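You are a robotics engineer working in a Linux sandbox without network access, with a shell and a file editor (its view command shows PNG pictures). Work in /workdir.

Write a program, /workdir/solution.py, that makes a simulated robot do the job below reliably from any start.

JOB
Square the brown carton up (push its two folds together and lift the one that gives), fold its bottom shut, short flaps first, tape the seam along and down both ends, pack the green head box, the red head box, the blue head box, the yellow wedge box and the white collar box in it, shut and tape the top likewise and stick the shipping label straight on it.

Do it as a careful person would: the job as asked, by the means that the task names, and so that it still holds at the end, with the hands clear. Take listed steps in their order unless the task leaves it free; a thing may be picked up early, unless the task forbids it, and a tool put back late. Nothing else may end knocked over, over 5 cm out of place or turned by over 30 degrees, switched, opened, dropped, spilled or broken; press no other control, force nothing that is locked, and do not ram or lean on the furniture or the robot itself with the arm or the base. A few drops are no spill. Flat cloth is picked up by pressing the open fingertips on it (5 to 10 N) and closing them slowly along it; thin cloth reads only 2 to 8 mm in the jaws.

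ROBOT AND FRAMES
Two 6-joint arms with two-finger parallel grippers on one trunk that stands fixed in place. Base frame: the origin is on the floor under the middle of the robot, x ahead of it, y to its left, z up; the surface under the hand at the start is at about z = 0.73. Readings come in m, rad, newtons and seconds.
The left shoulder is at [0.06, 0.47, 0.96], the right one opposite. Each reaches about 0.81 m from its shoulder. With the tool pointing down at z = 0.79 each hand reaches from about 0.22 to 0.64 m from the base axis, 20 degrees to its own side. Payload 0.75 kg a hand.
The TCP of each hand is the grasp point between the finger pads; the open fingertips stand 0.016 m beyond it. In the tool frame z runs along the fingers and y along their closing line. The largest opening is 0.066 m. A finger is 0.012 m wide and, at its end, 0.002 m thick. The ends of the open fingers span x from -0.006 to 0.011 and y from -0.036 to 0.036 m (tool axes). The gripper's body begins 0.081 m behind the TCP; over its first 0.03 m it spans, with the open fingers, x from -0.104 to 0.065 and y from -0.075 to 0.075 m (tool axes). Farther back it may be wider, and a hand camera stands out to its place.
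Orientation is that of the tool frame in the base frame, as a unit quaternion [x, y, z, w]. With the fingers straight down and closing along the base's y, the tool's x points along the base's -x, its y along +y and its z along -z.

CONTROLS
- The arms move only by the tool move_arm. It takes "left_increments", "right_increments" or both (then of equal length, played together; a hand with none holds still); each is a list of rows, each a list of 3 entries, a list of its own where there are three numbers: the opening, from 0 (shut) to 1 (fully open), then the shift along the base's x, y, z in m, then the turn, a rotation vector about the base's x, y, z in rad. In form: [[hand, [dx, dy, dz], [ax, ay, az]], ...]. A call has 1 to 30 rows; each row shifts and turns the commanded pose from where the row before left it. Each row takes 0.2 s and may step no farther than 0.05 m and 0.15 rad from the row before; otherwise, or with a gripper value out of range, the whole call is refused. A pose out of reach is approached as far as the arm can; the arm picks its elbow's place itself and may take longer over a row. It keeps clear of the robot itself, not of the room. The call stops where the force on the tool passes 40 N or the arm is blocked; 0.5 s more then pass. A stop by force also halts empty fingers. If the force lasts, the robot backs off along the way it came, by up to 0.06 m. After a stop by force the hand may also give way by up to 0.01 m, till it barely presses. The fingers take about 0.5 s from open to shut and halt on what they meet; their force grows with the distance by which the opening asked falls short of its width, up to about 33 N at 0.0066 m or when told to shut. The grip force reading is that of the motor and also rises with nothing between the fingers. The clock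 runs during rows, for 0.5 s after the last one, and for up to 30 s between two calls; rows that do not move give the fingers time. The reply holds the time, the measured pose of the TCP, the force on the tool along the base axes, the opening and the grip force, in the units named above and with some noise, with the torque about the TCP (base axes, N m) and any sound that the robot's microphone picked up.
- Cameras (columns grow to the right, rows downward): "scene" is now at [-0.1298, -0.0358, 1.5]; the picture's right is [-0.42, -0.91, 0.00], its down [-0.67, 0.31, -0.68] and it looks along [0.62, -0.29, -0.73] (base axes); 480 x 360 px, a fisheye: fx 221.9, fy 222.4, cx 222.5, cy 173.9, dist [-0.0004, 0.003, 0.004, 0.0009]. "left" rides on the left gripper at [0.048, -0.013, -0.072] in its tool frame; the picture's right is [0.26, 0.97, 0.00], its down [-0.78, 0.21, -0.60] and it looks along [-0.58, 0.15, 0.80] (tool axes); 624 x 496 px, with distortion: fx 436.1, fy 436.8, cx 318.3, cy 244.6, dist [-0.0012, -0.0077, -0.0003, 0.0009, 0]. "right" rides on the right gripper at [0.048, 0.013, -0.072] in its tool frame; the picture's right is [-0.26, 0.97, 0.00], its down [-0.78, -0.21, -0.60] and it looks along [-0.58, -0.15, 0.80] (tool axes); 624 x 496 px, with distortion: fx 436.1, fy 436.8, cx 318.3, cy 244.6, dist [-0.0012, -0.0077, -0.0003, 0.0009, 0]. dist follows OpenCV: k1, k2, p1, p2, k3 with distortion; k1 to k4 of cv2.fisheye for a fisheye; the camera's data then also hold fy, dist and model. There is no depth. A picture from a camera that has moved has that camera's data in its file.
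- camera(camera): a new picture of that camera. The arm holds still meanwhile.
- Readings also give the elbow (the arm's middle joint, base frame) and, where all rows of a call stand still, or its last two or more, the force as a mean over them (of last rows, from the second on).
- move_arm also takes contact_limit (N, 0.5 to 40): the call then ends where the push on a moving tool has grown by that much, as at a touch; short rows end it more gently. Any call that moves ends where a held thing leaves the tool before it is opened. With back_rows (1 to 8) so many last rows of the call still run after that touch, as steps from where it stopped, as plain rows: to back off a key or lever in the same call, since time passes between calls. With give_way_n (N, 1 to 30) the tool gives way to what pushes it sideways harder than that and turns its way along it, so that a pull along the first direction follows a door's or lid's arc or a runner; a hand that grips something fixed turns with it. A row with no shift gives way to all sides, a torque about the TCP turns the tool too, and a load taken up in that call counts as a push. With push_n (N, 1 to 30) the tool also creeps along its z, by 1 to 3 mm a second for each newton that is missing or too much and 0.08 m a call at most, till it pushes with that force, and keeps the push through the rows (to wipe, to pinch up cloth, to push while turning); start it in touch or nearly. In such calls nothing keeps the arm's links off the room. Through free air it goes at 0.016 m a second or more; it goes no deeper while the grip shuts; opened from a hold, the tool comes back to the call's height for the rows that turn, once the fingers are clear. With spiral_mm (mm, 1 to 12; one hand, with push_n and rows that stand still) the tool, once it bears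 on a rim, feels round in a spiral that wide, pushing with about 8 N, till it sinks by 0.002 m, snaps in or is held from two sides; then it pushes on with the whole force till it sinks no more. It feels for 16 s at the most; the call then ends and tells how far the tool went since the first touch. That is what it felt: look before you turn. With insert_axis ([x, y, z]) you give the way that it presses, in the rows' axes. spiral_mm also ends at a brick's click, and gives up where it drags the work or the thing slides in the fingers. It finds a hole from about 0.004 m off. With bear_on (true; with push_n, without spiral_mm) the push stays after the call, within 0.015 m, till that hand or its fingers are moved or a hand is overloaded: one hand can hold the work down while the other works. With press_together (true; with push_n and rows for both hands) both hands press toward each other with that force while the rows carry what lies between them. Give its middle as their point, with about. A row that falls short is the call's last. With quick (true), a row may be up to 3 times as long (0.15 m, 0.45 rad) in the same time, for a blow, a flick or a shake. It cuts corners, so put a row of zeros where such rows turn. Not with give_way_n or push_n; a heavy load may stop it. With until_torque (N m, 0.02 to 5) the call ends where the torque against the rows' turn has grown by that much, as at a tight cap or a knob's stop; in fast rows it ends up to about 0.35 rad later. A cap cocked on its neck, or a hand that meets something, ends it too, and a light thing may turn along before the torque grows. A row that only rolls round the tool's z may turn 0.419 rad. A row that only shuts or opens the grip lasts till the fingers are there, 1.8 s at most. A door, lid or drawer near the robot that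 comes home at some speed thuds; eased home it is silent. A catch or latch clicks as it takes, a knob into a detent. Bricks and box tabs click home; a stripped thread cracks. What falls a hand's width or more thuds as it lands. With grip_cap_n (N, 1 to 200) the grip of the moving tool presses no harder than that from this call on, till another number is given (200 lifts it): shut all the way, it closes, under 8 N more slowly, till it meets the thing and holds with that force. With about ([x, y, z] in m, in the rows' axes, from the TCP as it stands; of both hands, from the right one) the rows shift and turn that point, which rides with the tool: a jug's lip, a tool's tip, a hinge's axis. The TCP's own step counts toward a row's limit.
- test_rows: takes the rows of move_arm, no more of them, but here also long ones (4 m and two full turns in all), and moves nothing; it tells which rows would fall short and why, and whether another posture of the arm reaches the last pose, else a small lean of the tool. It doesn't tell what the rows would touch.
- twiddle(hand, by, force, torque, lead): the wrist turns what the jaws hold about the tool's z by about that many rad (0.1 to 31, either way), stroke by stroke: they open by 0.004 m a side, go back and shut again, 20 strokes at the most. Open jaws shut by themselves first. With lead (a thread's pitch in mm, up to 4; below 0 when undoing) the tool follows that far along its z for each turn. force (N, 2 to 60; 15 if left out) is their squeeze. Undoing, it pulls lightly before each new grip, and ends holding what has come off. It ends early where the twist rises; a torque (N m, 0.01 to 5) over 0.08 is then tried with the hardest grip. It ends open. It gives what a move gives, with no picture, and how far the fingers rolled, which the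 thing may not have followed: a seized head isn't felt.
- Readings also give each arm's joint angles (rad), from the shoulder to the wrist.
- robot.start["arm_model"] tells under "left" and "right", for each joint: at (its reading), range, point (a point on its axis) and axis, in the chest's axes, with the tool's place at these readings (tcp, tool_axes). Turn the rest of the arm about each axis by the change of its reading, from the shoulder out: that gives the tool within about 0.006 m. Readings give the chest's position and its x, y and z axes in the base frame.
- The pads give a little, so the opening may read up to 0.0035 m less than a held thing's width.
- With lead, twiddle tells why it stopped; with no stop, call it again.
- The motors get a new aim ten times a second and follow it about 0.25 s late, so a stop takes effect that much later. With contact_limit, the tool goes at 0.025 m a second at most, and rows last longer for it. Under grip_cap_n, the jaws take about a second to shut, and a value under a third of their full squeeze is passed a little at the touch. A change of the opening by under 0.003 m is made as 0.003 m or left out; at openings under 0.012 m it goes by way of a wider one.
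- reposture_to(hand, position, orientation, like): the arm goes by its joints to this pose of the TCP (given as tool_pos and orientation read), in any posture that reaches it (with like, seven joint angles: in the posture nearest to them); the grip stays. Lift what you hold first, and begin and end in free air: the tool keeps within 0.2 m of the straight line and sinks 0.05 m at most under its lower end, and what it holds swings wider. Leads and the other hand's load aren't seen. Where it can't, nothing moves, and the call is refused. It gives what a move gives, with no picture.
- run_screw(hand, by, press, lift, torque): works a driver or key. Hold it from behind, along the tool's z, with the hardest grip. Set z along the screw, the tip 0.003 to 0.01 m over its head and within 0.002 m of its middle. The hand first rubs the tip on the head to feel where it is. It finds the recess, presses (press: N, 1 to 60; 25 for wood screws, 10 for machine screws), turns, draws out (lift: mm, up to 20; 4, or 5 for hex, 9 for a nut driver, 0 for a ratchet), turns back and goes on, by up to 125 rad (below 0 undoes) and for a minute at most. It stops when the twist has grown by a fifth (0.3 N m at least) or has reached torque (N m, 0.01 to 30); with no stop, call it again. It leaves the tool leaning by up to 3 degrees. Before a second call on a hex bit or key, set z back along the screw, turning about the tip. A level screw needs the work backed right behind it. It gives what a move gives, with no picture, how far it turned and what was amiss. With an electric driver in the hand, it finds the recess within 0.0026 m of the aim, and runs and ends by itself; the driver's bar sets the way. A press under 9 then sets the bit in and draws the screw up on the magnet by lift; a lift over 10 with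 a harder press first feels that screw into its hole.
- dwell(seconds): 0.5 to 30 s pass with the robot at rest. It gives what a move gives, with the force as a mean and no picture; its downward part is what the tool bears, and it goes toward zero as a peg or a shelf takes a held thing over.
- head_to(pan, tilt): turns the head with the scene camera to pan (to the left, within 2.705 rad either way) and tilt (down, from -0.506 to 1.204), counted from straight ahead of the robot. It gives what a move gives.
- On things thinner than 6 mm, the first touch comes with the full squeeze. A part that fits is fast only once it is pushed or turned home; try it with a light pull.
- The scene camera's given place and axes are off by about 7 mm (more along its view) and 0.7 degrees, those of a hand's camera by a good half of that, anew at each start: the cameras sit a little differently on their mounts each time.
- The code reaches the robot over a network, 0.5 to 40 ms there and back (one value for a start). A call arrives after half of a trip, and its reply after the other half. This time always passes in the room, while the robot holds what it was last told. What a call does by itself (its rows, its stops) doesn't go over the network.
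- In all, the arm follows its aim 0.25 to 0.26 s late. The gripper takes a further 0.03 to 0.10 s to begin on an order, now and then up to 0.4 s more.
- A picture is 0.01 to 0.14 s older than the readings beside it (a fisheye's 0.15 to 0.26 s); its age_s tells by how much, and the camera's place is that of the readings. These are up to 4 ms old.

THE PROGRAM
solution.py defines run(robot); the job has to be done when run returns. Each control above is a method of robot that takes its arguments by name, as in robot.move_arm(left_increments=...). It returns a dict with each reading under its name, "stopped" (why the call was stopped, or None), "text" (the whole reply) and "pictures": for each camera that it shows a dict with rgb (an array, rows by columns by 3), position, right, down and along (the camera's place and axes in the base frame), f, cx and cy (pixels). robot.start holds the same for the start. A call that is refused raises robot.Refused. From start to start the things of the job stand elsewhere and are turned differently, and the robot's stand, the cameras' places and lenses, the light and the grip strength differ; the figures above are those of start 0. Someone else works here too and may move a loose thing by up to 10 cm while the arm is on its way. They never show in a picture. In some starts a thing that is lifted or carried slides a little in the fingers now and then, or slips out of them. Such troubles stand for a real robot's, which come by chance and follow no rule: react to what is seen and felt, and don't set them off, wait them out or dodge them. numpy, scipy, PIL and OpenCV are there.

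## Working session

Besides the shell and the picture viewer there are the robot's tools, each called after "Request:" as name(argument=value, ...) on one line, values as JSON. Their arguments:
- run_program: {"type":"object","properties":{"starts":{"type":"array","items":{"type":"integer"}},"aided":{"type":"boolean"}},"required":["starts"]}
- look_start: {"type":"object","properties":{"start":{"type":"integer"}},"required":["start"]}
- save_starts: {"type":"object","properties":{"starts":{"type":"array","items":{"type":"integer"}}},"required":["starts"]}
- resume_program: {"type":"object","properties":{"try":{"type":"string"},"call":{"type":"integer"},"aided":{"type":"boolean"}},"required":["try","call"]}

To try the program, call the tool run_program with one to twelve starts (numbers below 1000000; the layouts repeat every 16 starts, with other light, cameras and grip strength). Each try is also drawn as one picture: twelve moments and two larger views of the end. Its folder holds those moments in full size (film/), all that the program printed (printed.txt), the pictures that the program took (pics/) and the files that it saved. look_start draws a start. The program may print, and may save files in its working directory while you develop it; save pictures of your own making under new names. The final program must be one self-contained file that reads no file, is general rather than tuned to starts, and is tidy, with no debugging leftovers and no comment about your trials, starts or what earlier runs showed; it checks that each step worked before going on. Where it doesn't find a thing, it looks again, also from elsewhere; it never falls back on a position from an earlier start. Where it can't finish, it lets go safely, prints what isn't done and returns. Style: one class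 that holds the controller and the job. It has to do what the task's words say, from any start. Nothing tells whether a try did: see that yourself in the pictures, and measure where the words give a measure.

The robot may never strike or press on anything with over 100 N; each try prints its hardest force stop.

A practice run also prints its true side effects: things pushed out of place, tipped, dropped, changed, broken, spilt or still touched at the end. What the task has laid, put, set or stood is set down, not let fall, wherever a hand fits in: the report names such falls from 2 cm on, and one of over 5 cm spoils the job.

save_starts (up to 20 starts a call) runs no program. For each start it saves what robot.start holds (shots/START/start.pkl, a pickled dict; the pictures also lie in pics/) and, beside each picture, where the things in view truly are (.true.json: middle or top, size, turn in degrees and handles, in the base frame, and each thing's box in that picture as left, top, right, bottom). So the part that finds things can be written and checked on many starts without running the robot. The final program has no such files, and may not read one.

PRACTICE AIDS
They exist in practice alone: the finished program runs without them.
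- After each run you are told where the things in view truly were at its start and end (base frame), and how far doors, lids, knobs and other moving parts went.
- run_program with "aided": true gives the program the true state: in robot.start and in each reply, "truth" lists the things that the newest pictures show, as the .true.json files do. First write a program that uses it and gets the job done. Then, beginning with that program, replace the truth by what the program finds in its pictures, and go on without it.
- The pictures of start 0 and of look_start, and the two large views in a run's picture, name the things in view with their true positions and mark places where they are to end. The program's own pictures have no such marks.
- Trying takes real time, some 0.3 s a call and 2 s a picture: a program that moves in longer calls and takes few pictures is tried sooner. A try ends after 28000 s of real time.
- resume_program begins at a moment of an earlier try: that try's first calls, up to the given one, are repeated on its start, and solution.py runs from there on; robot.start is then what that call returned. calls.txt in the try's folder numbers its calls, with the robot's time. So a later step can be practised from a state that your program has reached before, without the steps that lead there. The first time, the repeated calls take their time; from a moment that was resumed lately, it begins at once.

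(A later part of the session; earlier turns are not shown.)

```bash
cd /workdir; cat src/30_vis.py src/40_ctrl.py
```

```text
# Vision. A view is a picture with its camera's data; a layer is a colour's name with the parts that have it.

def project(view, camera, points):
    c, d = apply(inverse(camera), points), view['dist']
    if view['model'] == 'fisheye':
        r = np.hypot(c[:, 0], c[:, 1]) + 1e-12
        t = np.arctan2(r, c[:, 2])
        xy = c[:, :2] * (t * (1 + d[0] * t ** 2 + d[1] * t ** 4 + d[2] * t ** 6 + d[3] * t ** 8) / r)[:, None]
    else:
        u, v = (c[:, :2] / np.maximum(c[:, 2:], 1e-3)).T
        r2 = np.minimum(u * u + v * v, 2.)
        k = 1 + d[0] * r2 + d[1] * r2 ** 2 + d[4] * r2 ** 3
        bend = np.clip([2 * d[2] * u * v + d[3] * (r2 + 2 * u * u), d[2] * (r2 + 2 * v * v) + 2 * d[3] * u * v], -.1, .1)
        xy = np.column_stack([u * k, v * k]) + bend.T
    return xy * view['focal'] + view['middle']


def sample(image, pixels):
    return map_coordinates(image, [pixels[..., 1], pixels[..., 0]], order=1)


def disc(radius):
    return cv2.getStructuringElement(cv2.MORPH_ELLIPSE, (2 * radius + 1,) * 2)


def chroma(view):
    """Logarithms of red over blue, of green over both, and of the brightness."""
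    r, g, b = np.log(cv2.GaussianBlur(view['rgb'], (0, 0), .8) + 4).transpose(2, 0, 1)
    return np.array([r - b, g - (r + b) / 2, np.maximum(np.maximum(r, g), b)])


def table_grid(step, height):
    x, y = np.mgrid[.15:.72:step, -.8:.45:step]
    return np.dstack([x, y, np.full(x.shape, height)])


def mat_colour(views):
    """The chroma of the mat, which is the bluest large patch on the table."""
    found = []
    for view in views:
        pixels = project(view, view['pose'], table_grid(.005, TABLE)[10:-20, 25:-25].reshape(-1, 3))
        found.append(np.column_stack([sample(channel, pixels) for channel in chroma(view)]))
    found = np.vstack(found)
    found = found[found[:, 2] > np.percentile(found[found[:, 2] > 0, 2], 75) - .8]
    mat = np.percentile(found, 15, axis=0)
    for _ in range(5):
        mat = np.median(found[np.abs(found[:, 0] - mat[0]) < .08], axis=0)
    return mat


def colour_maps(view, mat):
    """For each colour, how surely each pixel has it."""
    warm, green, bright = chroma(view) - mat[:, None, None].astype(np.float32)
    yellowish = green - np.maximum(.16, .28 * warm - .15)
    reddish = -green - .1 * warm - .03
    neutral = ((warm - .15) / .15, (.55 - warm) / .15, (.15 - np.abs(green)) / .1)
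    tests = {'brown': ((warm - .58) / .3, -reddish / .1, -yellowish / .1),
             'tape': ((warm - 1.1) / .2, -reddish / .1, -yellowish / .1),
             'yellow': ((warm - .8) / .4, yellowish / .1),
             'red': ((warm - .65) / .4, reddish / .15),
             'green': ((green - .25) / .25, (.65 - warm) / .2),
             'blue': ((-.2 - warm) / .2,),
             'plain': ((warm - .1) / .15, *neutral[1:]),
             'white': (*neutral, (bright + .45) / .3),
             'paper': (*neutral, (bright - .2) / .3),
             'grey': ((warm - .1) / .15, *neutral[1:], (np.abs(bright + .1) - .3) / .2),
             'dark': ((warm + .1) / .1, (1. - warm) / .2, (.2 - np.abs(green)) / .1, (-.65 - bright) / .2)}
    maps = {name: np.clip(.5 + np.minimum.reduce(terms), 0, 1) for name, terms in tests.items()}
    for name in (*BOXES, 'paper'):  # closes the gaps that the lettering leaves
        maps[name] = cv2.morphologyEx(maps[name], cv2.MORPH_CLOSE, disc(4))
    return maps


def contours(view, camera, parts, step):
    """Each part's outline as a polygon whose points lie at a share of the way between two numbered corners."""
    found, first = [], 0
    for part in parts:
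        local = apply(inverse(camera), part)
        if local[:, 2].min() > .02:
            ring = cv2.convexHull((local[:, :2] / local[:, 2:]).astype(np.float32), returnPoints=False).ravel()
            after = np.roll(ring, -1)
            counts = np.maximum(1, np.linalg.norm(part[ring] - part[after], axis=1) / step).astype(int)
            a, b, n = np.repeat(ring, counts), np.repeat(after, counts), np.repeat(counts, counts)
            share = (np.arange(len(n)) - np.repeat(np.cumsum(counts) - counts, counts)) / n
            polygon = project(view, camera, part[a] + share[:, None] * (part[b] - part[a]))
            found.append((polygon, a + first, b + first, share + .5 / n))
        first += len(part)
    return found


def paint(view, outlines):
    mask = np.zeros(view['rgb'].shape[:2], np.uint8)
    for polygon, *_ in outlines:
        cv2.fillConvexPoly(mask, np.round(np.clip(polygon, -9000, 9000) * 16).astype(np.int32), 1, shift=4)
    return mask


def cover(view, layers):
    """How many pixels of the layers have their colour, how many can be seen, and how many of it lie just outside."""
    inside = seen = outside = 0.
    for colour, parts in layers:
        mask = paint(view, contours(view, view['pose'], parts, .06))
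        x, y, w, h = cv2.boundingRect(mask)
        window = np.s_[max(y - 8, 0):y + h + 8, max(x - 8, 0):x + w + 8]
        mask, clear = mask[window], 1 - view['blind'][window]
        found = view['colours'][colour][window] * clear
        inside += (found * mask).sum()
        seen += (clear * mask).sum()
        outside += (found * (cv2.dilate(mask, disc(6)) - mask)).sum()
    return inside, seen, outside


def match(view, layers):
    """The layers' agreement with the view, from 0 to 1."""
    inside, seen, outside = cover(view, layers)
    return inside / (seen + outside + 30)


def search(views, model, start, spans, rounds=4):
    """Scans one parameter after the other for the layers that cover most of their colour and least else."""
    def score(x):
        return sum(2.3 * inside - seen for inside, seen, _ in (cover(view, model(x)) for view in views))

    x = np.array(start, float)
    for scale in .55 ** np.arange(rounds):
        for step in np.diag(spans)[np.nonzero(spans)]:
            x = max((x + step * scale * k / 3 for k in (0, 1, -1, 2, -2, 3, -3)), key=score)
    return x


def find_edges(view, camera, layers, reach):
    """Where the layers' outlines are seen: two corners, the share between them, the pixel and the normal."""
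    found, first = [(np.zeros(0, int), np.zeros(0, int), np.zeros(0), np.zeros((0, 2)), np.zeros((0, 2)))], 0
    along = np.arange(-reach - 4., reach + 5.)
    for colour, parts in layers:
        outlines = contours(view, camera, parts, .006)
        first, base = first + sum(map(len, parts)), first
        if not outlines:
            continue
        mask = paint(view, outlines).astype(np.float32)
        pixel, a, b, share = (np.concatenate(column) for column in zip(*outlines))
        run = np.vstack([np.roll(polygon, -1, 0) - polygon for polygon, *_ in outlines])
        pixel, normal = pixel + run / 2, run[:, ::-1] * [1, -1] / (np.linalg.norm(run, axis=1)[:, None] + 1e-9)
        keep = np.nonzero((sample(mask, pixel - 3 * normal) > .9) & (sample(mask, pixel + 3 * normal) < .1))[0]
        line = pixel[keep, None] + normal[keep, None] * along[:, None]
        level, clear = sample(view['colours'][colour], line), sample(1 - view['blind'], line) > .9
        windows = [np.lib.stride_tricks.sliding_window_view(v, 9, axis=1) for v in (level, clear)]
        drop = windows[0] @ np.array([1, 1, 1, 1, 0, -1, -1, -1, -1]) / 4 * windows[1].all(2)
        best = (drop * (1 - .3 * np.abs(along[4:-4]) / reach)).argmax(1)
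        sure = drop[np.arange(len(keep)), best] > .45
        keep, best = keep[sure], best[sure]
        line = pixel[keep, None] + normal[keep, None] * (along[best + 4, None] + np.arange(-3, 4))[..., None]
        rgb = np.dstack([sample(view['rgb'][..., c], line) for c in range(3)])
        contrast = rgb[:, :1] - rgb[:, -1:]
        filled = np.clip(((rgb - rgb[:, -1:]) * contrast).sum(2) / ((contrast ** 2).sum(2) + 1), 0, 1).sum(1)
        found.append((a[keep] + base, b[keep] + base, share[keep],
                      line[:, 3] + normal[keep] * (filled - 3.5)[:, None], normal[keep]))
    return [np.concatenate(column) for column in zip(*found)]


def fit(views, model, start, spread, reaches=(12, 7, 4, 3), cameras=None):
    """Fits the outlines of model(x) to the edges in the views; cameras(x) gives their poses if these are sought too.

    Returns the parameters, their uncertainty and the number of edge points that agree in each view.
    """
    def poses(x):
        return cameras(x) if cameras else [view['pose'] for view in views]

    def misses(x):
        corners = np.vstack([part for _, parts in model(x) for part in parts])
        return [((project(view, camera, corners[a] + share[:, None] * (corners[b] - corners[a])) - pixel) * normal).sum(1)
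                for view, camera, (a, b, share, pixel, normal) in zip(views, poses(x), edges)]

    x, spread = np.array(start, float), np.array(spread, float)
    for reach in reaches:
        edges = [find_edges(view, camera, model(x), reach) for view, camera in zip(views, poses(x))]
        miss = np.concatenate(misses(x))
        slope = np.column_stack([(np.concatenate(misses(x + step * 1e-3)) - miss) * 1e3 for step in np.diag(spread)])
        scale, step = max(reach / 3, 1.), np.zeros(len(x))
        for _ in range(6):
            weight = 1 / (1 + ((miss + slope @ step) / scale) ** 2) ** 2 / (2 * scale) ** 2
            certainty = slope.T @ (slope * weight[:, None]) + np.eye(len(x))
            step = -np.linalg.solve(certainty, slope.T @ (weight * miss) + (x - start) / spread)
        x += step * spread
    return x, np.sqrt(np.diag(np.linalg.inv(certainty))) * spread, [int((np.abs(m) < 1.5).sum()) for m in misses(x)]


def blobs(view, colour, height, inner, outer, count):
    """Places on the table where a disc is most of that colour and a ring round it least."""
    grid = table_grid(.004, height)
    pixels = project(view, view['pose'], grid.reshape(-1, 3))
    top = sample(view['colours'][colour] * (1 - view['blind']), pixels).reshape(grid.shape[:2])
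    radius = np.hypot(*np.mgrid[-outer - .016:outer + .018:.004, -outer - .016:outer + .018:.004])
    core, ring = radius < inner, np.abs(radius - outer - .008) < .008
    score = cv2.filter2D(top, -1, core / core.sum() - ring / ring.sum())
    for _ in range(count):
        best = np.unravel_index(score.argmax(), score.shape)
        if score[best] < .2:
            return
        yield grid[best][:2]
        score[np.linalg.norm(grid - grid[best], axis=2) < outer] = 0


def camera_pose(view, offsets, mount):
    frame = view['read']
    if 'joints' in view:
        frame = forward(view['camera'], view['joints'] + offsets) @ frame
    return nudged(frame, mount)


def require(condition, failure):
    if not condition:
        raise RuntimeError(failure)


PLINTH = slab((.27, 1.3, .1), (.04, 0, .78))
FURNITURE = [region((-1, -.6, 0), (.168, .6, .83)), region((-1, -.2, 0), (-.03, .2, 1.7)),
             bounds(pose((.63, -.42, TABLE), ry(17)), [slab((.2, .58, .28), (.1, 0, .14))])]  # the last holds the leaflet
GUN_HEAD = slab((.07, .07, .058), (.213, -.015, GUN_HEIGHT))
# By what a thing is first told: a colour, its height, the radii of a disc within it and of one round it, the
# disc's middle in the thing's axes, and the headings to try.
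SIGNS = {'carton': ('brown', .008, .11, .22, (-.075, 0), range(45, 136, 9)),
         'gun': ('red', .055, .03, .042, ROLL[:2], range(-180, 180, 10)),
         'label': ('paper', FEEDER[2], .03, .07, (0, 0), range(-80, 81, 10)),
         **{name: (name, .016, .02, .06, (0, 0), range(0, 180, 12)) for name in BOXES}}
TITLES = {'carton': 'carton', 'gun': 'tape gun', 'label': 'label', **{name: name + ' box' for name in BOXES}}

# Where the work is done.
HEAD = {'pan': -.4, 'tilt': 1.}
PARKED = {'left': pose((.3, .55, 1.05), aim(0)), 'right': pose((.22, -.7, 1.05), aim(-50))}
SURVEY = {'right': ((.37, -.2), [(-30, 15, 60), (60, 45, -150), (90, 45, 120), (-60, 45, -150), (-180, 30, 90)]),
          'left': ((.38, .03), [(-180, 15, -60), (-120, 45, -120), (30, 45, 150), (-30, 30, -90), (-90, 45, 150)])}
LOOKOUTS = [('left', (.45, .25)), ('left', (.45, 0)), ('right', (.5, -.25)), ('right', (.5, -.55))]
WORK_AREA = [region((.1, -.46, 0), (.43, .115, 1)), region((.1, -.46, 0), (.475, .04, 1))]
SQUARING, FOLDING = np.array([[.335, -.145, 92], [.33, -.075, 98]])
BOTTOM_TAPING, TOP_TAPING = np.array([[.335, -.21, 109], [.335, -.197, 100]])
OPEN_CARTON = bounds(flat(FOLDING), [slab((LENGTH, .28, .16), UP * .08)])
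GUN_GRIP, GUN_SWING = pose((.048, 0, -.005), aim(0, 0, 180)), 33
GUN_BALLS = np.array([[x, 0, 0, .016] for x in (-.055, -.03, 0, .03, .06)]
                     + [[*(ROLL + rz(a) @ (.03, 0, z)), .027] for a in range(0, 360, 60) for z in (-.008, .008)]
                     + [[.2, -.02, z, .022] for z in (-.015, .015)] + [[*ROLLER[:2], z, .014] for z in (-.018, 0, .018)])
GUN_REST = np.array([.33, -.65, 0])
PACKING_TILT = 20
GRIP_HEIGHTS = {'green': .022, 'red': .022, 'blue': .031, 'yellow': .022, 'white': .022}
DRAG_POINTS = {'left': (.09, .06, .011), 'right': (-.12, 0, .015)}
PUSHES = ((2, 10), (2, 20), (3, 28), (6, 28), (10, 26), (15, 22), (22, 19), (32, 15), (45, 12), (50, 10), (65, 8), (85, 7))


class CartonPacker:
    """Controls both arms and does the job."""

    def __init__(self, robot):
        self.robot, self.reply = robot, robot.start
        self.offsets = {hand: np.zeros(6) for hand in HANDS}
        self.mounts = {camera: np.zeros(6) for camera in (*HANDS, 'scene')}
        self.mats = {}
        self.grip = dict.fromkeys(HANDS, 1.)
        self.load = {hand: np.zeros((0, 4)) for hand in HANDS}  # balls round what is held, in tool axes
        self.weight = {hand: (TIP, 0.) for hand in HANDS}
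        self.contact = dict.fromkeys(HANDS, TIP)
        self.push = {hand: np.zeros(3) for hand in HANDS}
        self.trim = {hand: np.zeros(6) for hand in HANDS}
        self.drift = {hand: np.zeros(6) for hand in HANDS}  # the way each joint turned last, from -1 to 1
        self.sent = {hand: self.reading(hand) for hand in HANDS}
        self.goal = {hand: self.tool(hand) for hand in HANDS}
        self.unsure = set(HANDS)  # hands whose commanded pose is not exactly known
        self.sounds = ''
        self.in_hand = inverse(GUN_GRIP)  # the gun in the right tool's axes
        self.places = {}  # of the things that lie on the table
        self.headroom = .09  # kept above the table on the way
        self.lying, self.corner, self.upper, self.lower = True, 2., np.zeros(4), np.zeros(4)  # of the carton

    # Readings.

    def reading(self, hand):
        return pose(self.reply[hand + '_tool_pos'], Rotation.from_quat(self.reply[hand + '_orientation']).as_matrix())

    def joints(self, hand):
        return np.delete(np.array(self.reply[hand + '_joint angles']), 2)

    def width(self, hand):
        return self.reply[hand + '_width']

    def torques(self, hand, q):
        """What the joints bear from the push and from the weight that is held."""
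        tool, points, axes = chain(hand, q)
        middle, weight = self.weight[hand]
        loads = ((self.contact[hand], self.push[hand]), (middle, UP * weight))
        return sum((np.cross(apply(tool, point) - points, force) * axes).sum(1) for point, force in loads)

    def error(self, hand, q):
        """How far each joint truly is from its reading."""
        return self.offsets[hand] + LINK_GIVE * (gravity(hand, q) - self.torques(hand, q))

    def tool(self, hand):
        q = self.joints(hand)
        return forward(hand, q + self.error(hand, q)) @ inverse(forward(hand, q)) @ self.reading(hand)

    def order(self, hand, q):
        """The joint angles to ask for so that the joints truly come to q."""
        weight = gravity(hand, q)
        friction = (STICTION + LOADED_STICTION * np.abs(weight)) * self.drift[hand]
        return q - self.error(hand, q) + SERVO_GIVE * self.torques(hand, q) - DROOP * weight + friction

    def note_turn(self, hand, turn):
        self.drift[hand] = np.clip(self.drift[hand] + turn / .004, -1, 1)

    def posture(self, hand, frame, near=None):
        near = self.joints(hand) if near is None else near
        q = solve(hand, frame, near)
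        return near if q is None else q

    def miss(self, hand):
        return difference(self.tool(hand), self.goal[hand])

    def balls(self, hand):
        return np.vstack([hand_balls(max(self.width(hand), self.grip[hand] * JAW)), self.load[hand]])

    # Motion.

    def play(self, rows, **options):
        """Sends one call of rows per hand; returns why it ended early, if it did."""
        before = {hand: self.reading(hand) for hand in rows}
        self.reply = self.robot.move_arm(**{hand + '_increments': r for hand, r in rows.items()}, **options)
        self.sounds += self.reply.get('heard', '') + ' '
        why = self.reply['stopped'] or next((key for key in self.reply if 'out of reach' in key), None)
        if why or 'push_n' in options:
            self.unsure |= set(rows)
        for hand in rows if why else ():
            if "row's line" in why:
                whole = np.sum([np.r_[shift, turn] for _, shift, turn in rows[hand]], axis=0)
                share = whole[:3] @ (self.reading(hand) - before[hand])[:3, 3] / (whole[:3] @ whole[:3])
                self.sent[hand] = moved(self.sent[hand], whole * (share - 1))
            else:
                self.sent[hand] = self.reading(hand)
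            self.push[hand], self.trim[hand], self.goal[hand] = np.zeros(3), np.zeros(6), self.tool(hand)
        return why

    def row(self, hand, target):
        step = difference(self.sent[hand], target)
        step[:3] *= min(1, .0499 / (np.linalg.norm(step[:3]) + 1e-9))
        step[3:] *= min(1, .149 / (np.linalg.norm(step[3:]) + 1e-9))
        self.sent[hand] = moved(self.sent[hand], step)
        return [self.grip[hand], step[:3].tolist(), step[3:].tolist()]

    def move(self, paths, speed=.15, turn=.5, push=None, wait=0, **options):
        """Moves hands together along straight lines through a pose or as many poses each.

        push gives the force with which each hand is to bear on its contact, at the end or at each pose.
        """
        paths = {hand: [self.goal[hand], *np.reshape(path, (-1, 4, 4))] for hand, path in paths.items()}
        count = len(next(iter(paths.values()))) - 1
        forces = {hand: np.vstack([self.push[hand], np.broadcast_to((push or {}).get(hand, 0.), (count, 3))])
                  for hand in paths}
        costs = np.full(count, 1e-6)
        for hand, path in paths.items():
            steps = np.array([difference(a, b) for a, b in zip(path, path[1:])])
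            costs = np.max([costs, np.linalg.norm(steps[:, :3], axis=1) / (.2 * speed),
                            np.linalg.norm(steps[:, 3:], axis=1) / (.2 * turn),
                            np.linalg.norm(np.diff(forces[hand], axis=0), axis=1) / 3], axis=0)
        total = np.r_[0, np.cumsum(costs)]
        shares = np.interp(np.linspace(0, total[-1], math.ceil(total[-1]) + 1)[1:], total, np.arange(count + 1))
        shares = np.r_[shares, [count] * wait]
        for first in range(0, len(shares), 30):
            rows = {hand: [] for hand in paths}
            for hand, path in paths.items():
                q = self.posture(hand, self.goal[hand])
                for share in shares[first:first + 30]:
                    k = min(int(share), count - 1)
                    goal = self.goal[hand] = blend(path[k], path[k + 1], share - k)
                    self.push[hand] = forces[hand][k] + (share - k) * (forces[hand][k + 1] - forces[hand][k])
                    q, before = self.posture(hand, goal, q), q
                    self.note_turn(hand, q - before)
                    target = forward(hand, self.order(hand, q)) @ inverse(forward(hand, q)) @ goal
                    rows[hand].append(self.row(hand, moved(target, self.trim[hand])))
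            why = self.play(rows, **options)
            if why:
                return why
        return None

    def glide(self, paths, **options):
        """A move that has to run to its end."""
        why = self.move(paths, **options)
        require(not why, f'a move was cut short ({why})')

    def settle(self, *hands, within=.002, tries=3):
        """Makes up for what the joints' friction leaves of a move."""
        for _ in range(tries):
            off = [hand for hand in hands if np.linalg.norm(self.miss(hand)[:3]) > within]
            if not off:
                return
            for hand in off:
                self.note_turn(hand, self.posture(hand, self.goal[hand]) - self.posture(hand, self.tool(hand)))
                self.trim[hand] = self.trim[hand] + .75 * self.miss(hand)
            self.glide({hand: self.goal[hand] for hand in off}, push=dict(self.push))

    def touch(self, hand, expected, way=-UP, doubt=.007, force=4):
        """Moves slowly on till the hand meets something near a pose; returns by how much it went beyond that pose."""
        for _ in range(3):
            met = self.move({hand: shifted(expected, way * (doubt + .012))}, speed=.02, contact_limit=force)
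            beyond = way @ (self.tool(hand) - expected)[:3, 3]
            if not met or beyond > -doubt:
                break
        return np.clip(beyond, -doubt, doubt)

    def jaws(self, hand, opening, rows=4, **options):
        self.grip[hand] = min(opening / JAW, 1.)
        return self.move({hand: self.goal[hand]}, push=dict(self.push), wait=rows, **options)

    def gap_function(self, hand, obstacles):
        """The distance of that arm, by its joint angles, from the obstacles and the other arm."""
        other, balls = OTHER[hand], self.balls(hand)
        others, sizes = arm_balls(other, self.joints(other) + self.offsets[other], self.balls(other))

        def gap(q):
            points, radii = arm_balls(hand, q, balls)
            between = np.linalg.norm(points[:, None] - others, axis=2) - radii[:, None] - sizes
            return min((distances(points, obstacles) - radii).min(), between.min() - .01)
        return gap

    def ease(self, hand, poses, obstacles=(), opening=0., bend=1):
        """How well a hand can pass through poses; below 0 it is short of reach or of room."""
        q, worst = solve(hand, poses[0], bend=bend), 1.
        for frame in poses:
            q = None if q is None else solve(hand, frame, q)
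            if q is None:
                return -1.
            worst = min(worst, margin(q) - .08, q[4] * bend - .25)
            if obstacles and worst > 0:
                points, radii = arm_balls(hand, q, hand_balls(opening))
                worst = min(worst, 30 * (distances(points, obstacles) - radii).min())
        return worst

    def go(self, hand, goal, room=.025, speed=.22, bend=1):
        """Takes a hand to a pose by its joints, round everything that is known."""
        end = solve(hand, goal, bend=bend)
        require(margin(end) > 0, f'the {hand} hand cannot reach {goal[:3, 3].round(2)}')
        self.push[hand], self.trim[hand] = np.zeros(3), np.zeros(6)
        begin = self.posture(hand, self.sent[hand])
        if hand in self.unsure:
            self.reposture(hand, begin)
        obstacles = [*self.obstacles(), region((-1, -2, 0), (2, 2, TABLE + self.headroom))]
        way = plan(2 * begin - self.order(hand, begin), end, self.gap_function(hand, obstacles), room)
        require(way, f'there is no free way for the {hand} hand')
        self.note_turn(hand, way[-1] - way[-2])
        way = [begin] + [self.order(hand, q) for q in way[1:]]
        rows = []
        for a, b in zip(way, way[1:]):
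            if a[4] * b[4] < 0:  # a straight wrist is crossed by its pitch alone
                straight, side = a + (b - a) * a[4] / (a[4] - b[4]), np.eye(6)[4] * np.sign(a[4]) * .15
                self.send(hand, rows + self.joint_rows(hand, a, straight + side, speed))
                rows, a = [], straight - side
                self.reposture(hand, a)
            rows += self.joint_rows(hand, a, b, speed)
        self.goal[hand] = goal
        self.send(hand, rows)

    def reposture(self, hand, q):
        frame = self.sent[hand] = forward(hand, q)
        self.unsure.discard(hand)
        self.reply = self.robot.reposture_to(hand=hand, position=frame[:3, 3].tolist(), like=np.insert(q, 2, 0).tolist(),
                                             orientation=Rotation.from_matrix(frame[:3, :3]).as_quat().tolist())

    def joint_rows(self, hand, a, b, speed):
        frames = [forward(hand, q) for q in np.linspace(a, b, 21)]
        steps = np.array([difference(p, q) for p, q in zip(frames, frames[1:])]) * 20
        count = max(np.abs(b - a).max() / .2, np.linalg.norm(steps[:, :3], axis=1).max() / (.2 * speed),
                    np.linalg.norm(steps[:, 3:], axis=1).max() / .13)
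        return [self.row(hand, forward(hand, q)) for q in np.linspace(a, b, int(count) + 2)[1:]]

    def send(self, hand, rows):
        for first in range(0, len(rows), 30):
            why = self.play({hand: rows[first:first + 30]})
            require(not why, f'the {hand} hand was stopped on its way ({why})')
```

```bash
cd /workdir; cat src/50_see.py src/60_boxes.py
```

```text
    # Seeing.

    def look(self, camera):
        picture = self.robot.camera(camera=camera)['pictures'][camera]
        zoom = 2 if camera == 'scene' else 1
        view = {'camera': camera, 'model': picture['model'], 'dist': picture['dist'],
                'rgb': cv2.resize(picture['rgb'].astype(np.float32), None, fx=zoom, fy=zoom),
                'focal': np.array([picture['f'], picture['fy']]) * zoom,
                'middle': (np.array([picture['cx'], picture['cy']]) + .5) * zoom - .5,
                'read': pose(picture['position'], np.column_stack([picture[k] for k in ('right', 'down', 'along')]))}
        if camera != 'scene':
            q = self.joints(camera)
            view['read'] = inverse(forward(camera, q)) @ view['read']
            view['joints'] = q + self.error(camera, q) - self.offsets[camera]
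        view['pose'] = camera_pose(view, self.offsets.get(camera), self.mounts[camera])
        if camera in self.mats:
            self.classify(view)
        return view

    def classify(self, view):
        """Adds the colours to a view, and the pixels in which the robot itself may be in the way."""
        camera = view['camera']
        view['colours'] = colour_maps(view, self.mats[camera])
        blind = np.zeros(view['rgb'].shape[:2], np.uint8)
        for hand in HANDS:
            points, radii = arm_balls(hand, self.joints(hand) + self.offsets[hand], self.balls(hand))
            depths = (points - view['pose'][:3, 3]) @ view['pose'][:3, 2]
            for pixel, depth, radius in zip(project(view, view['pose'], points), depths, radii):
                if hand != camera and depth > .05 and np.abs(pixel).max() < 3000:
                    cv2.circle(blind, pixel.astype(int).tolist(), int(view['focal'][0] * (radius + .015) / depth), 1, -1)
        dark, plain = (np.uint8(view['colours'][name] > .5) for name in ('dark', 'plain'))
        if camera == 'scene':
            blind |= cv2.dilate(paint(view, contours(view, view['pose'], [PLINTH], .1)), disc(6))
            blind &= cv2.dilate(cv2.morphologyEx(dark | plain, cv2.MORPH_OPEN, disc(2)), disc(3))
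        else:
            blind = cv2.dilate(cv2.morphologyEx(dark, cv2.MORPH_OPEN, disc(6)), disc(2))
        view['blind'] = blind.astype(np.float32)

    def carton_pose(self, place, corner):
        """The carton's middle; its x runs along the long walls to the left."""
        if self.lying:
            return lying_pose(place, corner)
        return flat(place, TABLE + HEIGHT / 2 + (FLAP if self.lower[0] < 45 else .002))

    def rim(self):
        return shifted(self.carton_pose(self.places['carton'], self.corner), UP * HEIGHT / 2)

    def layers(self, name, place):
        """How a thing looks that lies at a place."""
        if name == 'carton':
            parts = carton_parts(self.corner, self.upper, self.lower)
            return [('brown', placed(self.carton_pose(place, self.corner), parts))]
        if name == 'gun':
            return gun_layers(flat(place, TABLE + GUN_HEIGHT))
        return feeder_layers(place) if name == 'label' else box_layers(name, place)

    def outline(self, name, place):
        frame = flat(place)
        parts = [part for _, parts in self.layers(name, place) for part in placed(inverse(frame), parts)]
        return bounds(frame, parts + [GUN_HEAD] * (name == 'gun'))

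    def obstacles(self, *ignored):
        return FURNITURE + [self.outline(name, place) for name, place in self.places.items() if name not in ignored]

    def spot(self, view, name):
        """Seeks a thing all over the table in one view; returns its place or None."""
        colour, height, inner, outer, middle, headings = SIGNS[name]

        def model(place):
            return self.layers(name, place)

        found = []
        for blob in blobs(view, colour, TABLE + height, inner, outer, 5):
            trials = [np.r_[blob - rz(h)[:2, :2] @ middle, h] for h in headings]
            place = search([view], model, max(trials, key=lambda p: match(view, model(p))), (inner / 2, inner / 2, 15), 3)
            place = fit([view], model, place, (.01, .01, 10))[0]
            found.append((match(view, model(place)), place))
        score, place = max(found, key=lambda item: item[0], default=(0, None))
        return place if score > .5 else None

    def refind(self, view, name):
        """Corrects a thing's place by one view; tells whether the thing was seen."""
        def model(place):
            return self.layers(name, place)

        place = search([view], model, self.places[name], (.012, .012, 9), 3)
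        place = fit([view], model, place, (.01, .01, 10))[0]
        score = match(view, model(place))
        if score < .9 and (other := self.spot(view, name)) is not None and match(view, model(other)) > score + .03:
            place, score = other, match(view, model(other))
        if score > .55:
            self.places[name] = place
        return score > .55

    def seek(self, name):
        """Looks for a thing with the head, then with each hand, till it is found."""
        for hand, point in [(None, None), ('scene', None), *LOOKOUTS]:
            if hand == 'scene':
                self.park()
            elif hand:
                self.grip[hand] = 1.
                self.go(hand, eye_at(hand, [*point, TABLE], .4, aim(0)))
            view = self.look(hand or 'scene')
            if name in self.places:
                if self.refind(view, name):
                    return
            elif (place := self.spot(view, name)) is not None:
                self.places[name] = place
                return
        raise RuntimeError(f'the {TITLES[name]} is not to be seen')

    def see_carton(self, doubt=.015, corner=2., flaps=(0, 0, 0, 0), cameras=('scene',)):
        """Measures the carton's place, corner and upper flaps, given how far each may be from what is expected."""
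        def model(x):
            return [('brown', placed(self.carton_pose(x[:3], x[3]), carton_parts(x[3], x[4:], self.lower)))]

        views = [self.look(camera) for camera in cameras]
        spread = np.r_[doubt, doubt, doubt * 400, corner, flaps]
        x = search(views, model, np.r_[self.places['carton'], self.corner, self.upper], spread, 3)
        x = fit(views, model, x, spread + 1e-3)[0]
        self.places['carton'], self.corner, self.upper = x[:3], x[3], x[4:]
        return match(views[0], model(x))

    def calibrate(self, views):
        """Fits the joints' offsets, the cameras' mounts and the things' places to the views, all at once."""
        names = [name for name in ('carton', *BOXES) if name in self.places]
        cameras = [*HANDS, 'scene']
        mount = [.004] * 3 + [.007] * 3
        spread = np.r_[np.tile(np.radians([1, 1, 1, 3, 2, 3]), 2), mount, mount, [.007] * 3 + [.012] * 3,
                       np.tile([.0008] * 3 + [.003] * 3, len(views)), np.tile([.03, .03, 15], len(names))]
        start = np.r_[np.zeros(30 + 6 * len(views)), np.concatenate([self.places[name] for name in names])]

        def places(x):
            return dict(zip(names, x[-3 * len(names):].reshape(-1, 3)))

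        def model(x):
            return [layer for name, place in places(x).items() for layer in self.layers(name, place)]

        def poses(x):
            rows = x[:30 + 6 * len(views)].reshape(-1, 6)
            return [nudged(camera_pose(view, rows[cameras.index(view['camera'])], rows[2 + cameras.index(view['camera'])]),
                           own * (view['camera'] != 'scene')) for view, own in zip(views, rows[5:])]

        x, _, counts = fit(views, model, start, spread, (70, 50, 30, 18, 10, 6, 4, 3), poses)
        self.offsets = dict(zip(HANDS, x[:12].reshape(2, 6)))
        self.mounts = dict(zip(cameras, x[12:30].reshape(3, 6)))
        self.places.update(places(x))
        for view, camera in zip(views, poses(x)):
            view['pose'] = camera
        for hand in HANDS:
            self.goal[hand] = self.tool(hand)
        return counts

    # Finding everything.

    def park(self, *hands):
        for hand in hands or HANDS:
            if np.linalg.norm(difference(self.goal[hand], PARKED[hand])) > .02:
                self.go(hand, PARKED[hand])

    def survey(self):
        """Finds the things, and learns from them how the arms and the cameras truly stand."""
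        self.park()
        self.reply = self.robot.head_to(**HEAD)
        taken = [(self.look('scene'), self.reply)]
        for hand, (middle, directions) in SURVEY.items():
            for direction in directions:
                self.go(hand, eye_at(hand, [*middle, TABLE], .36, aim(*direction)))
                taken.append((self.look(hand), self.reply))
            self.park(hand)
        views, latest = [view for view, _ in taken], self.reply
        for camera in (*HANDS, 'scene'):
            self.mats[camera] = mat_colour([view for view in views if view['camera'] == camera])
        for view, self.reply in taken:
            self.classify(view)
        self.reply = latest
        for name in ('carton', *BOXES):
            place = next((place for view in views if (place := self.spot(view, name)) is not None), None)
            if place is not None:
                self.places[name] = place
        require('carton' in self.places, 'the carton is not to be seen')
        require(np.median(self.calibrate(views)) > 60, 'the cameras do not agree on where the things are')
        self.headroom = .04
        view = self.look('scene')
        for name in TITLES:
            if name in self.places and self.refind(view, name):
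                continue
            self.places[name] = self.spot(view, name)
            if self.places[name] is None:
                del self.places[name]
                self.seek(name)

    # The small boxes. A grip is the tool's pose in the axes of a box, from the middle of its underside.

    @staticmethod
    def approach(hand, place, grip, lean=0):
        """The poses from which a hand looks at a box, comes down on it and grips it."""
        grasp = flat(place) @ pose(UP * (.015 + .0003 * abs(lean)), rx(lean)) @ pose(-UP * .015) @ grip
        return [eye_at(hand, apply(flat(place), UP * .015), .2, grasp[:3, :3]), shifted(grasp, UP * .045), grasp]

    def grips(self, name, place, obstacles, shapes, least=0.):
        """The ways to take a box by its long sides, the best first; a shape is a tilt, a lean, a shift and a height."""
        found = []
        for hand, toward, (tilt, lean, shift, height) in product(HANDS, (0, 180), shapes):
            grip = turned(rz(toward)) @ pose((shift, 0, height), aim(0, tilt))
            ease = self.ease(hand, self.approach(hand, place, grip, lean), obstacles, BOXES[name][1] + .022)
            if ease > least:
                flaws = abs(tilt - PACKING_TILT) / 500 + abs(lean) / 70 + abs(shift) * 4 + .15 * (hand == 'right')
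                found.append((flaws - min(ease, .2), hand, grip, lean))
        return [way[1:] for way in sorted(found, key=lambda way: way[0])]

    def packing_grips(self, name, place, least=0.):
        shapes = [(PACKING_TILT, 0, 0, GRIP_HEIGHTS[name])]
        return self.grips(name, place, [*self.obstacles(name, 'carton'), OPEN_CARTON], shapes, least)

    def pick(self, name, choose):
        """Takes a box up from the table by the first of the ways that choose(place) gives; returns it or None."""
        length, width, height = BOXES[name]
        for _ in range(6):
            expected = self.places[name]
            way = next(iter(choose(expected)), None)
            if way is None:
                return None
            hand, grip, lean = way[:3]
            self.park(OTHER[hand])
            self.grip[hand] = 1.
            self.go(hand, self.approach(hand, expected, grip, lean)[0])
            if not self.refind(self.look(hand), name):
                self.seek(name)
                continue
            place = self.places[name]
            place[2] = expected[2] + wrap(place[2] - expected[2], 180)
            if np.linalg.norm(place[:2] - expected[:2]) > .015 or abs(place[2] - expected[2]) > 12:
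                continue
            _, above, grasp = self.approach(hand, place, grip, lean)
            self.grip[hand] = min((width + .024) / JAW, 1.)
            self.glide({hand: above})
            self.settle(hand, tries=2)
            if not self.move({hand: grasp}, speed=.08):
                self.settle(hand, tries=3)
                self.jaws(hand, 0)
                if abs(self.width(hand) - width) < .006:
                    self.weight[hand] = (apply(inverse(grip), UP * height / 2), BOX_WEIGHTS[name])
                    self.load[hand] = np.array([[*apply(inverse(grip), (x, 0, height / 2)), .025]
                                                for x in (.015 - length / 2, 0, length / 2 - .015)])
                    self.glide({hand: shifted(grasp, UP * .055)}, speed=.1)
                    return way
                self.jaws(hand, width + .024)
            self.glide({hand: above})
        raise RuntimeError(f'the {TITLES[name]} could not be picked up')

    def let_go(self, hand, opening):
        self.weight[hand], self.load[hand] = (TIP, 0.), np.zeros((0, 4))
        self.jaws(hand, opening)

    def in_the_way(self, name):
        length, width, _ = BOXES[name]
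        edge = [(x * length, y * width, 0) for x in (-.5, 0, .5) for y in (-.5, .5)]
        return distances(apply(flat(self.places[name]), edge), WORK_AREA).min() < 0

    def ways_aside(self, name, place):
        """Ways to take a box, each with the nearest free place from which it can be packed."""
        length, width, _ = BOXES[name]
        others = self.obstacles(name)
        spares = np.mgrid[.23:.6:.025, -.44:.46:.025, -180:180:30].reshape(3, -1).T
        along = np.column_stack([np.cos(np.radians(spares[:, 2])), np.sin(np.radians(spares[:, 2])), 0 * spares[:, 2]])
        spines = [spares * [1, 1, 0] + UP * (TABLE + .005) + along * (length - width) * k for k in (-.5, 0, .5)]
        spares = spares[np.all([(distances(points, others) > .055) & (distances(points, WORK_AREA) > .035)
                                for points in spines], axis=0)]
        spares = spares[np.argsort(np.hypot(*(spares - place)[:, :2].T) + np.abs(wrap(spares[:, 2] - place[2])) / 3000)]
        shapes = product((20, 0, 30, 40, 50, -15, -30), (0, -10, 10, -20, 20), (0, -.018), [.026])
        for hand, grip, lean in self.grips(name, place, self.obstacles(name, 'carton'), shapes)[:20]:
            for spare in spares[np.linalg.norm(spares[:, :2] - SHOULDER[hand][:2], axis=1) < .7]:
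                if (self.ease(hand, self.approach(hand, spare, grip), others, width + .022) > .1
                        and self.packing_grips(name, spare, .1)):
                    yield hand, grip, lean, spare
                    break

    def set_aside(self, name):
        """Moves a box to a better place; tells whether there was a way to."""
        way = self.pick(name, lambda place: self.ways_aside(name, place))
        if way is None:
            return False
        hand, grip, _, spare = way
        del self.places[name]
        down = flat(spare) @ grip
        self.go(hand, shifted(down, UP * .055), room=.012)
        self.glide({hand: shifted(down, UP * .012)}, speed=.1)
        self.settle(hand, within=.004, tries=1)
        self.glide({hand: shifted(down, -UP * .002)}, speed=.04)
        self.let_go(hand, BOXES[name][1] + .024)
        self.places[name] = spare
        self.glide({hand: shifted(down, UP * .06)})
        return True

    def clear_work_area(self):
        for _ in range(3):
            for name in sorted(BOXES, key=lambda name: -self.places[name][1]):
                if self.in_the_way(name) or not self.packing_grips(name, self.places[name], .02):
                    self.set_aside(name)
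            self.park()
            view = self.look('scene')
            for name in BOXES:
                self.refind(view, name)
            if not any(map(self.in_the_way, BOXES)):
                return
        raise RuntimeError('the work area could not be cleared')
```

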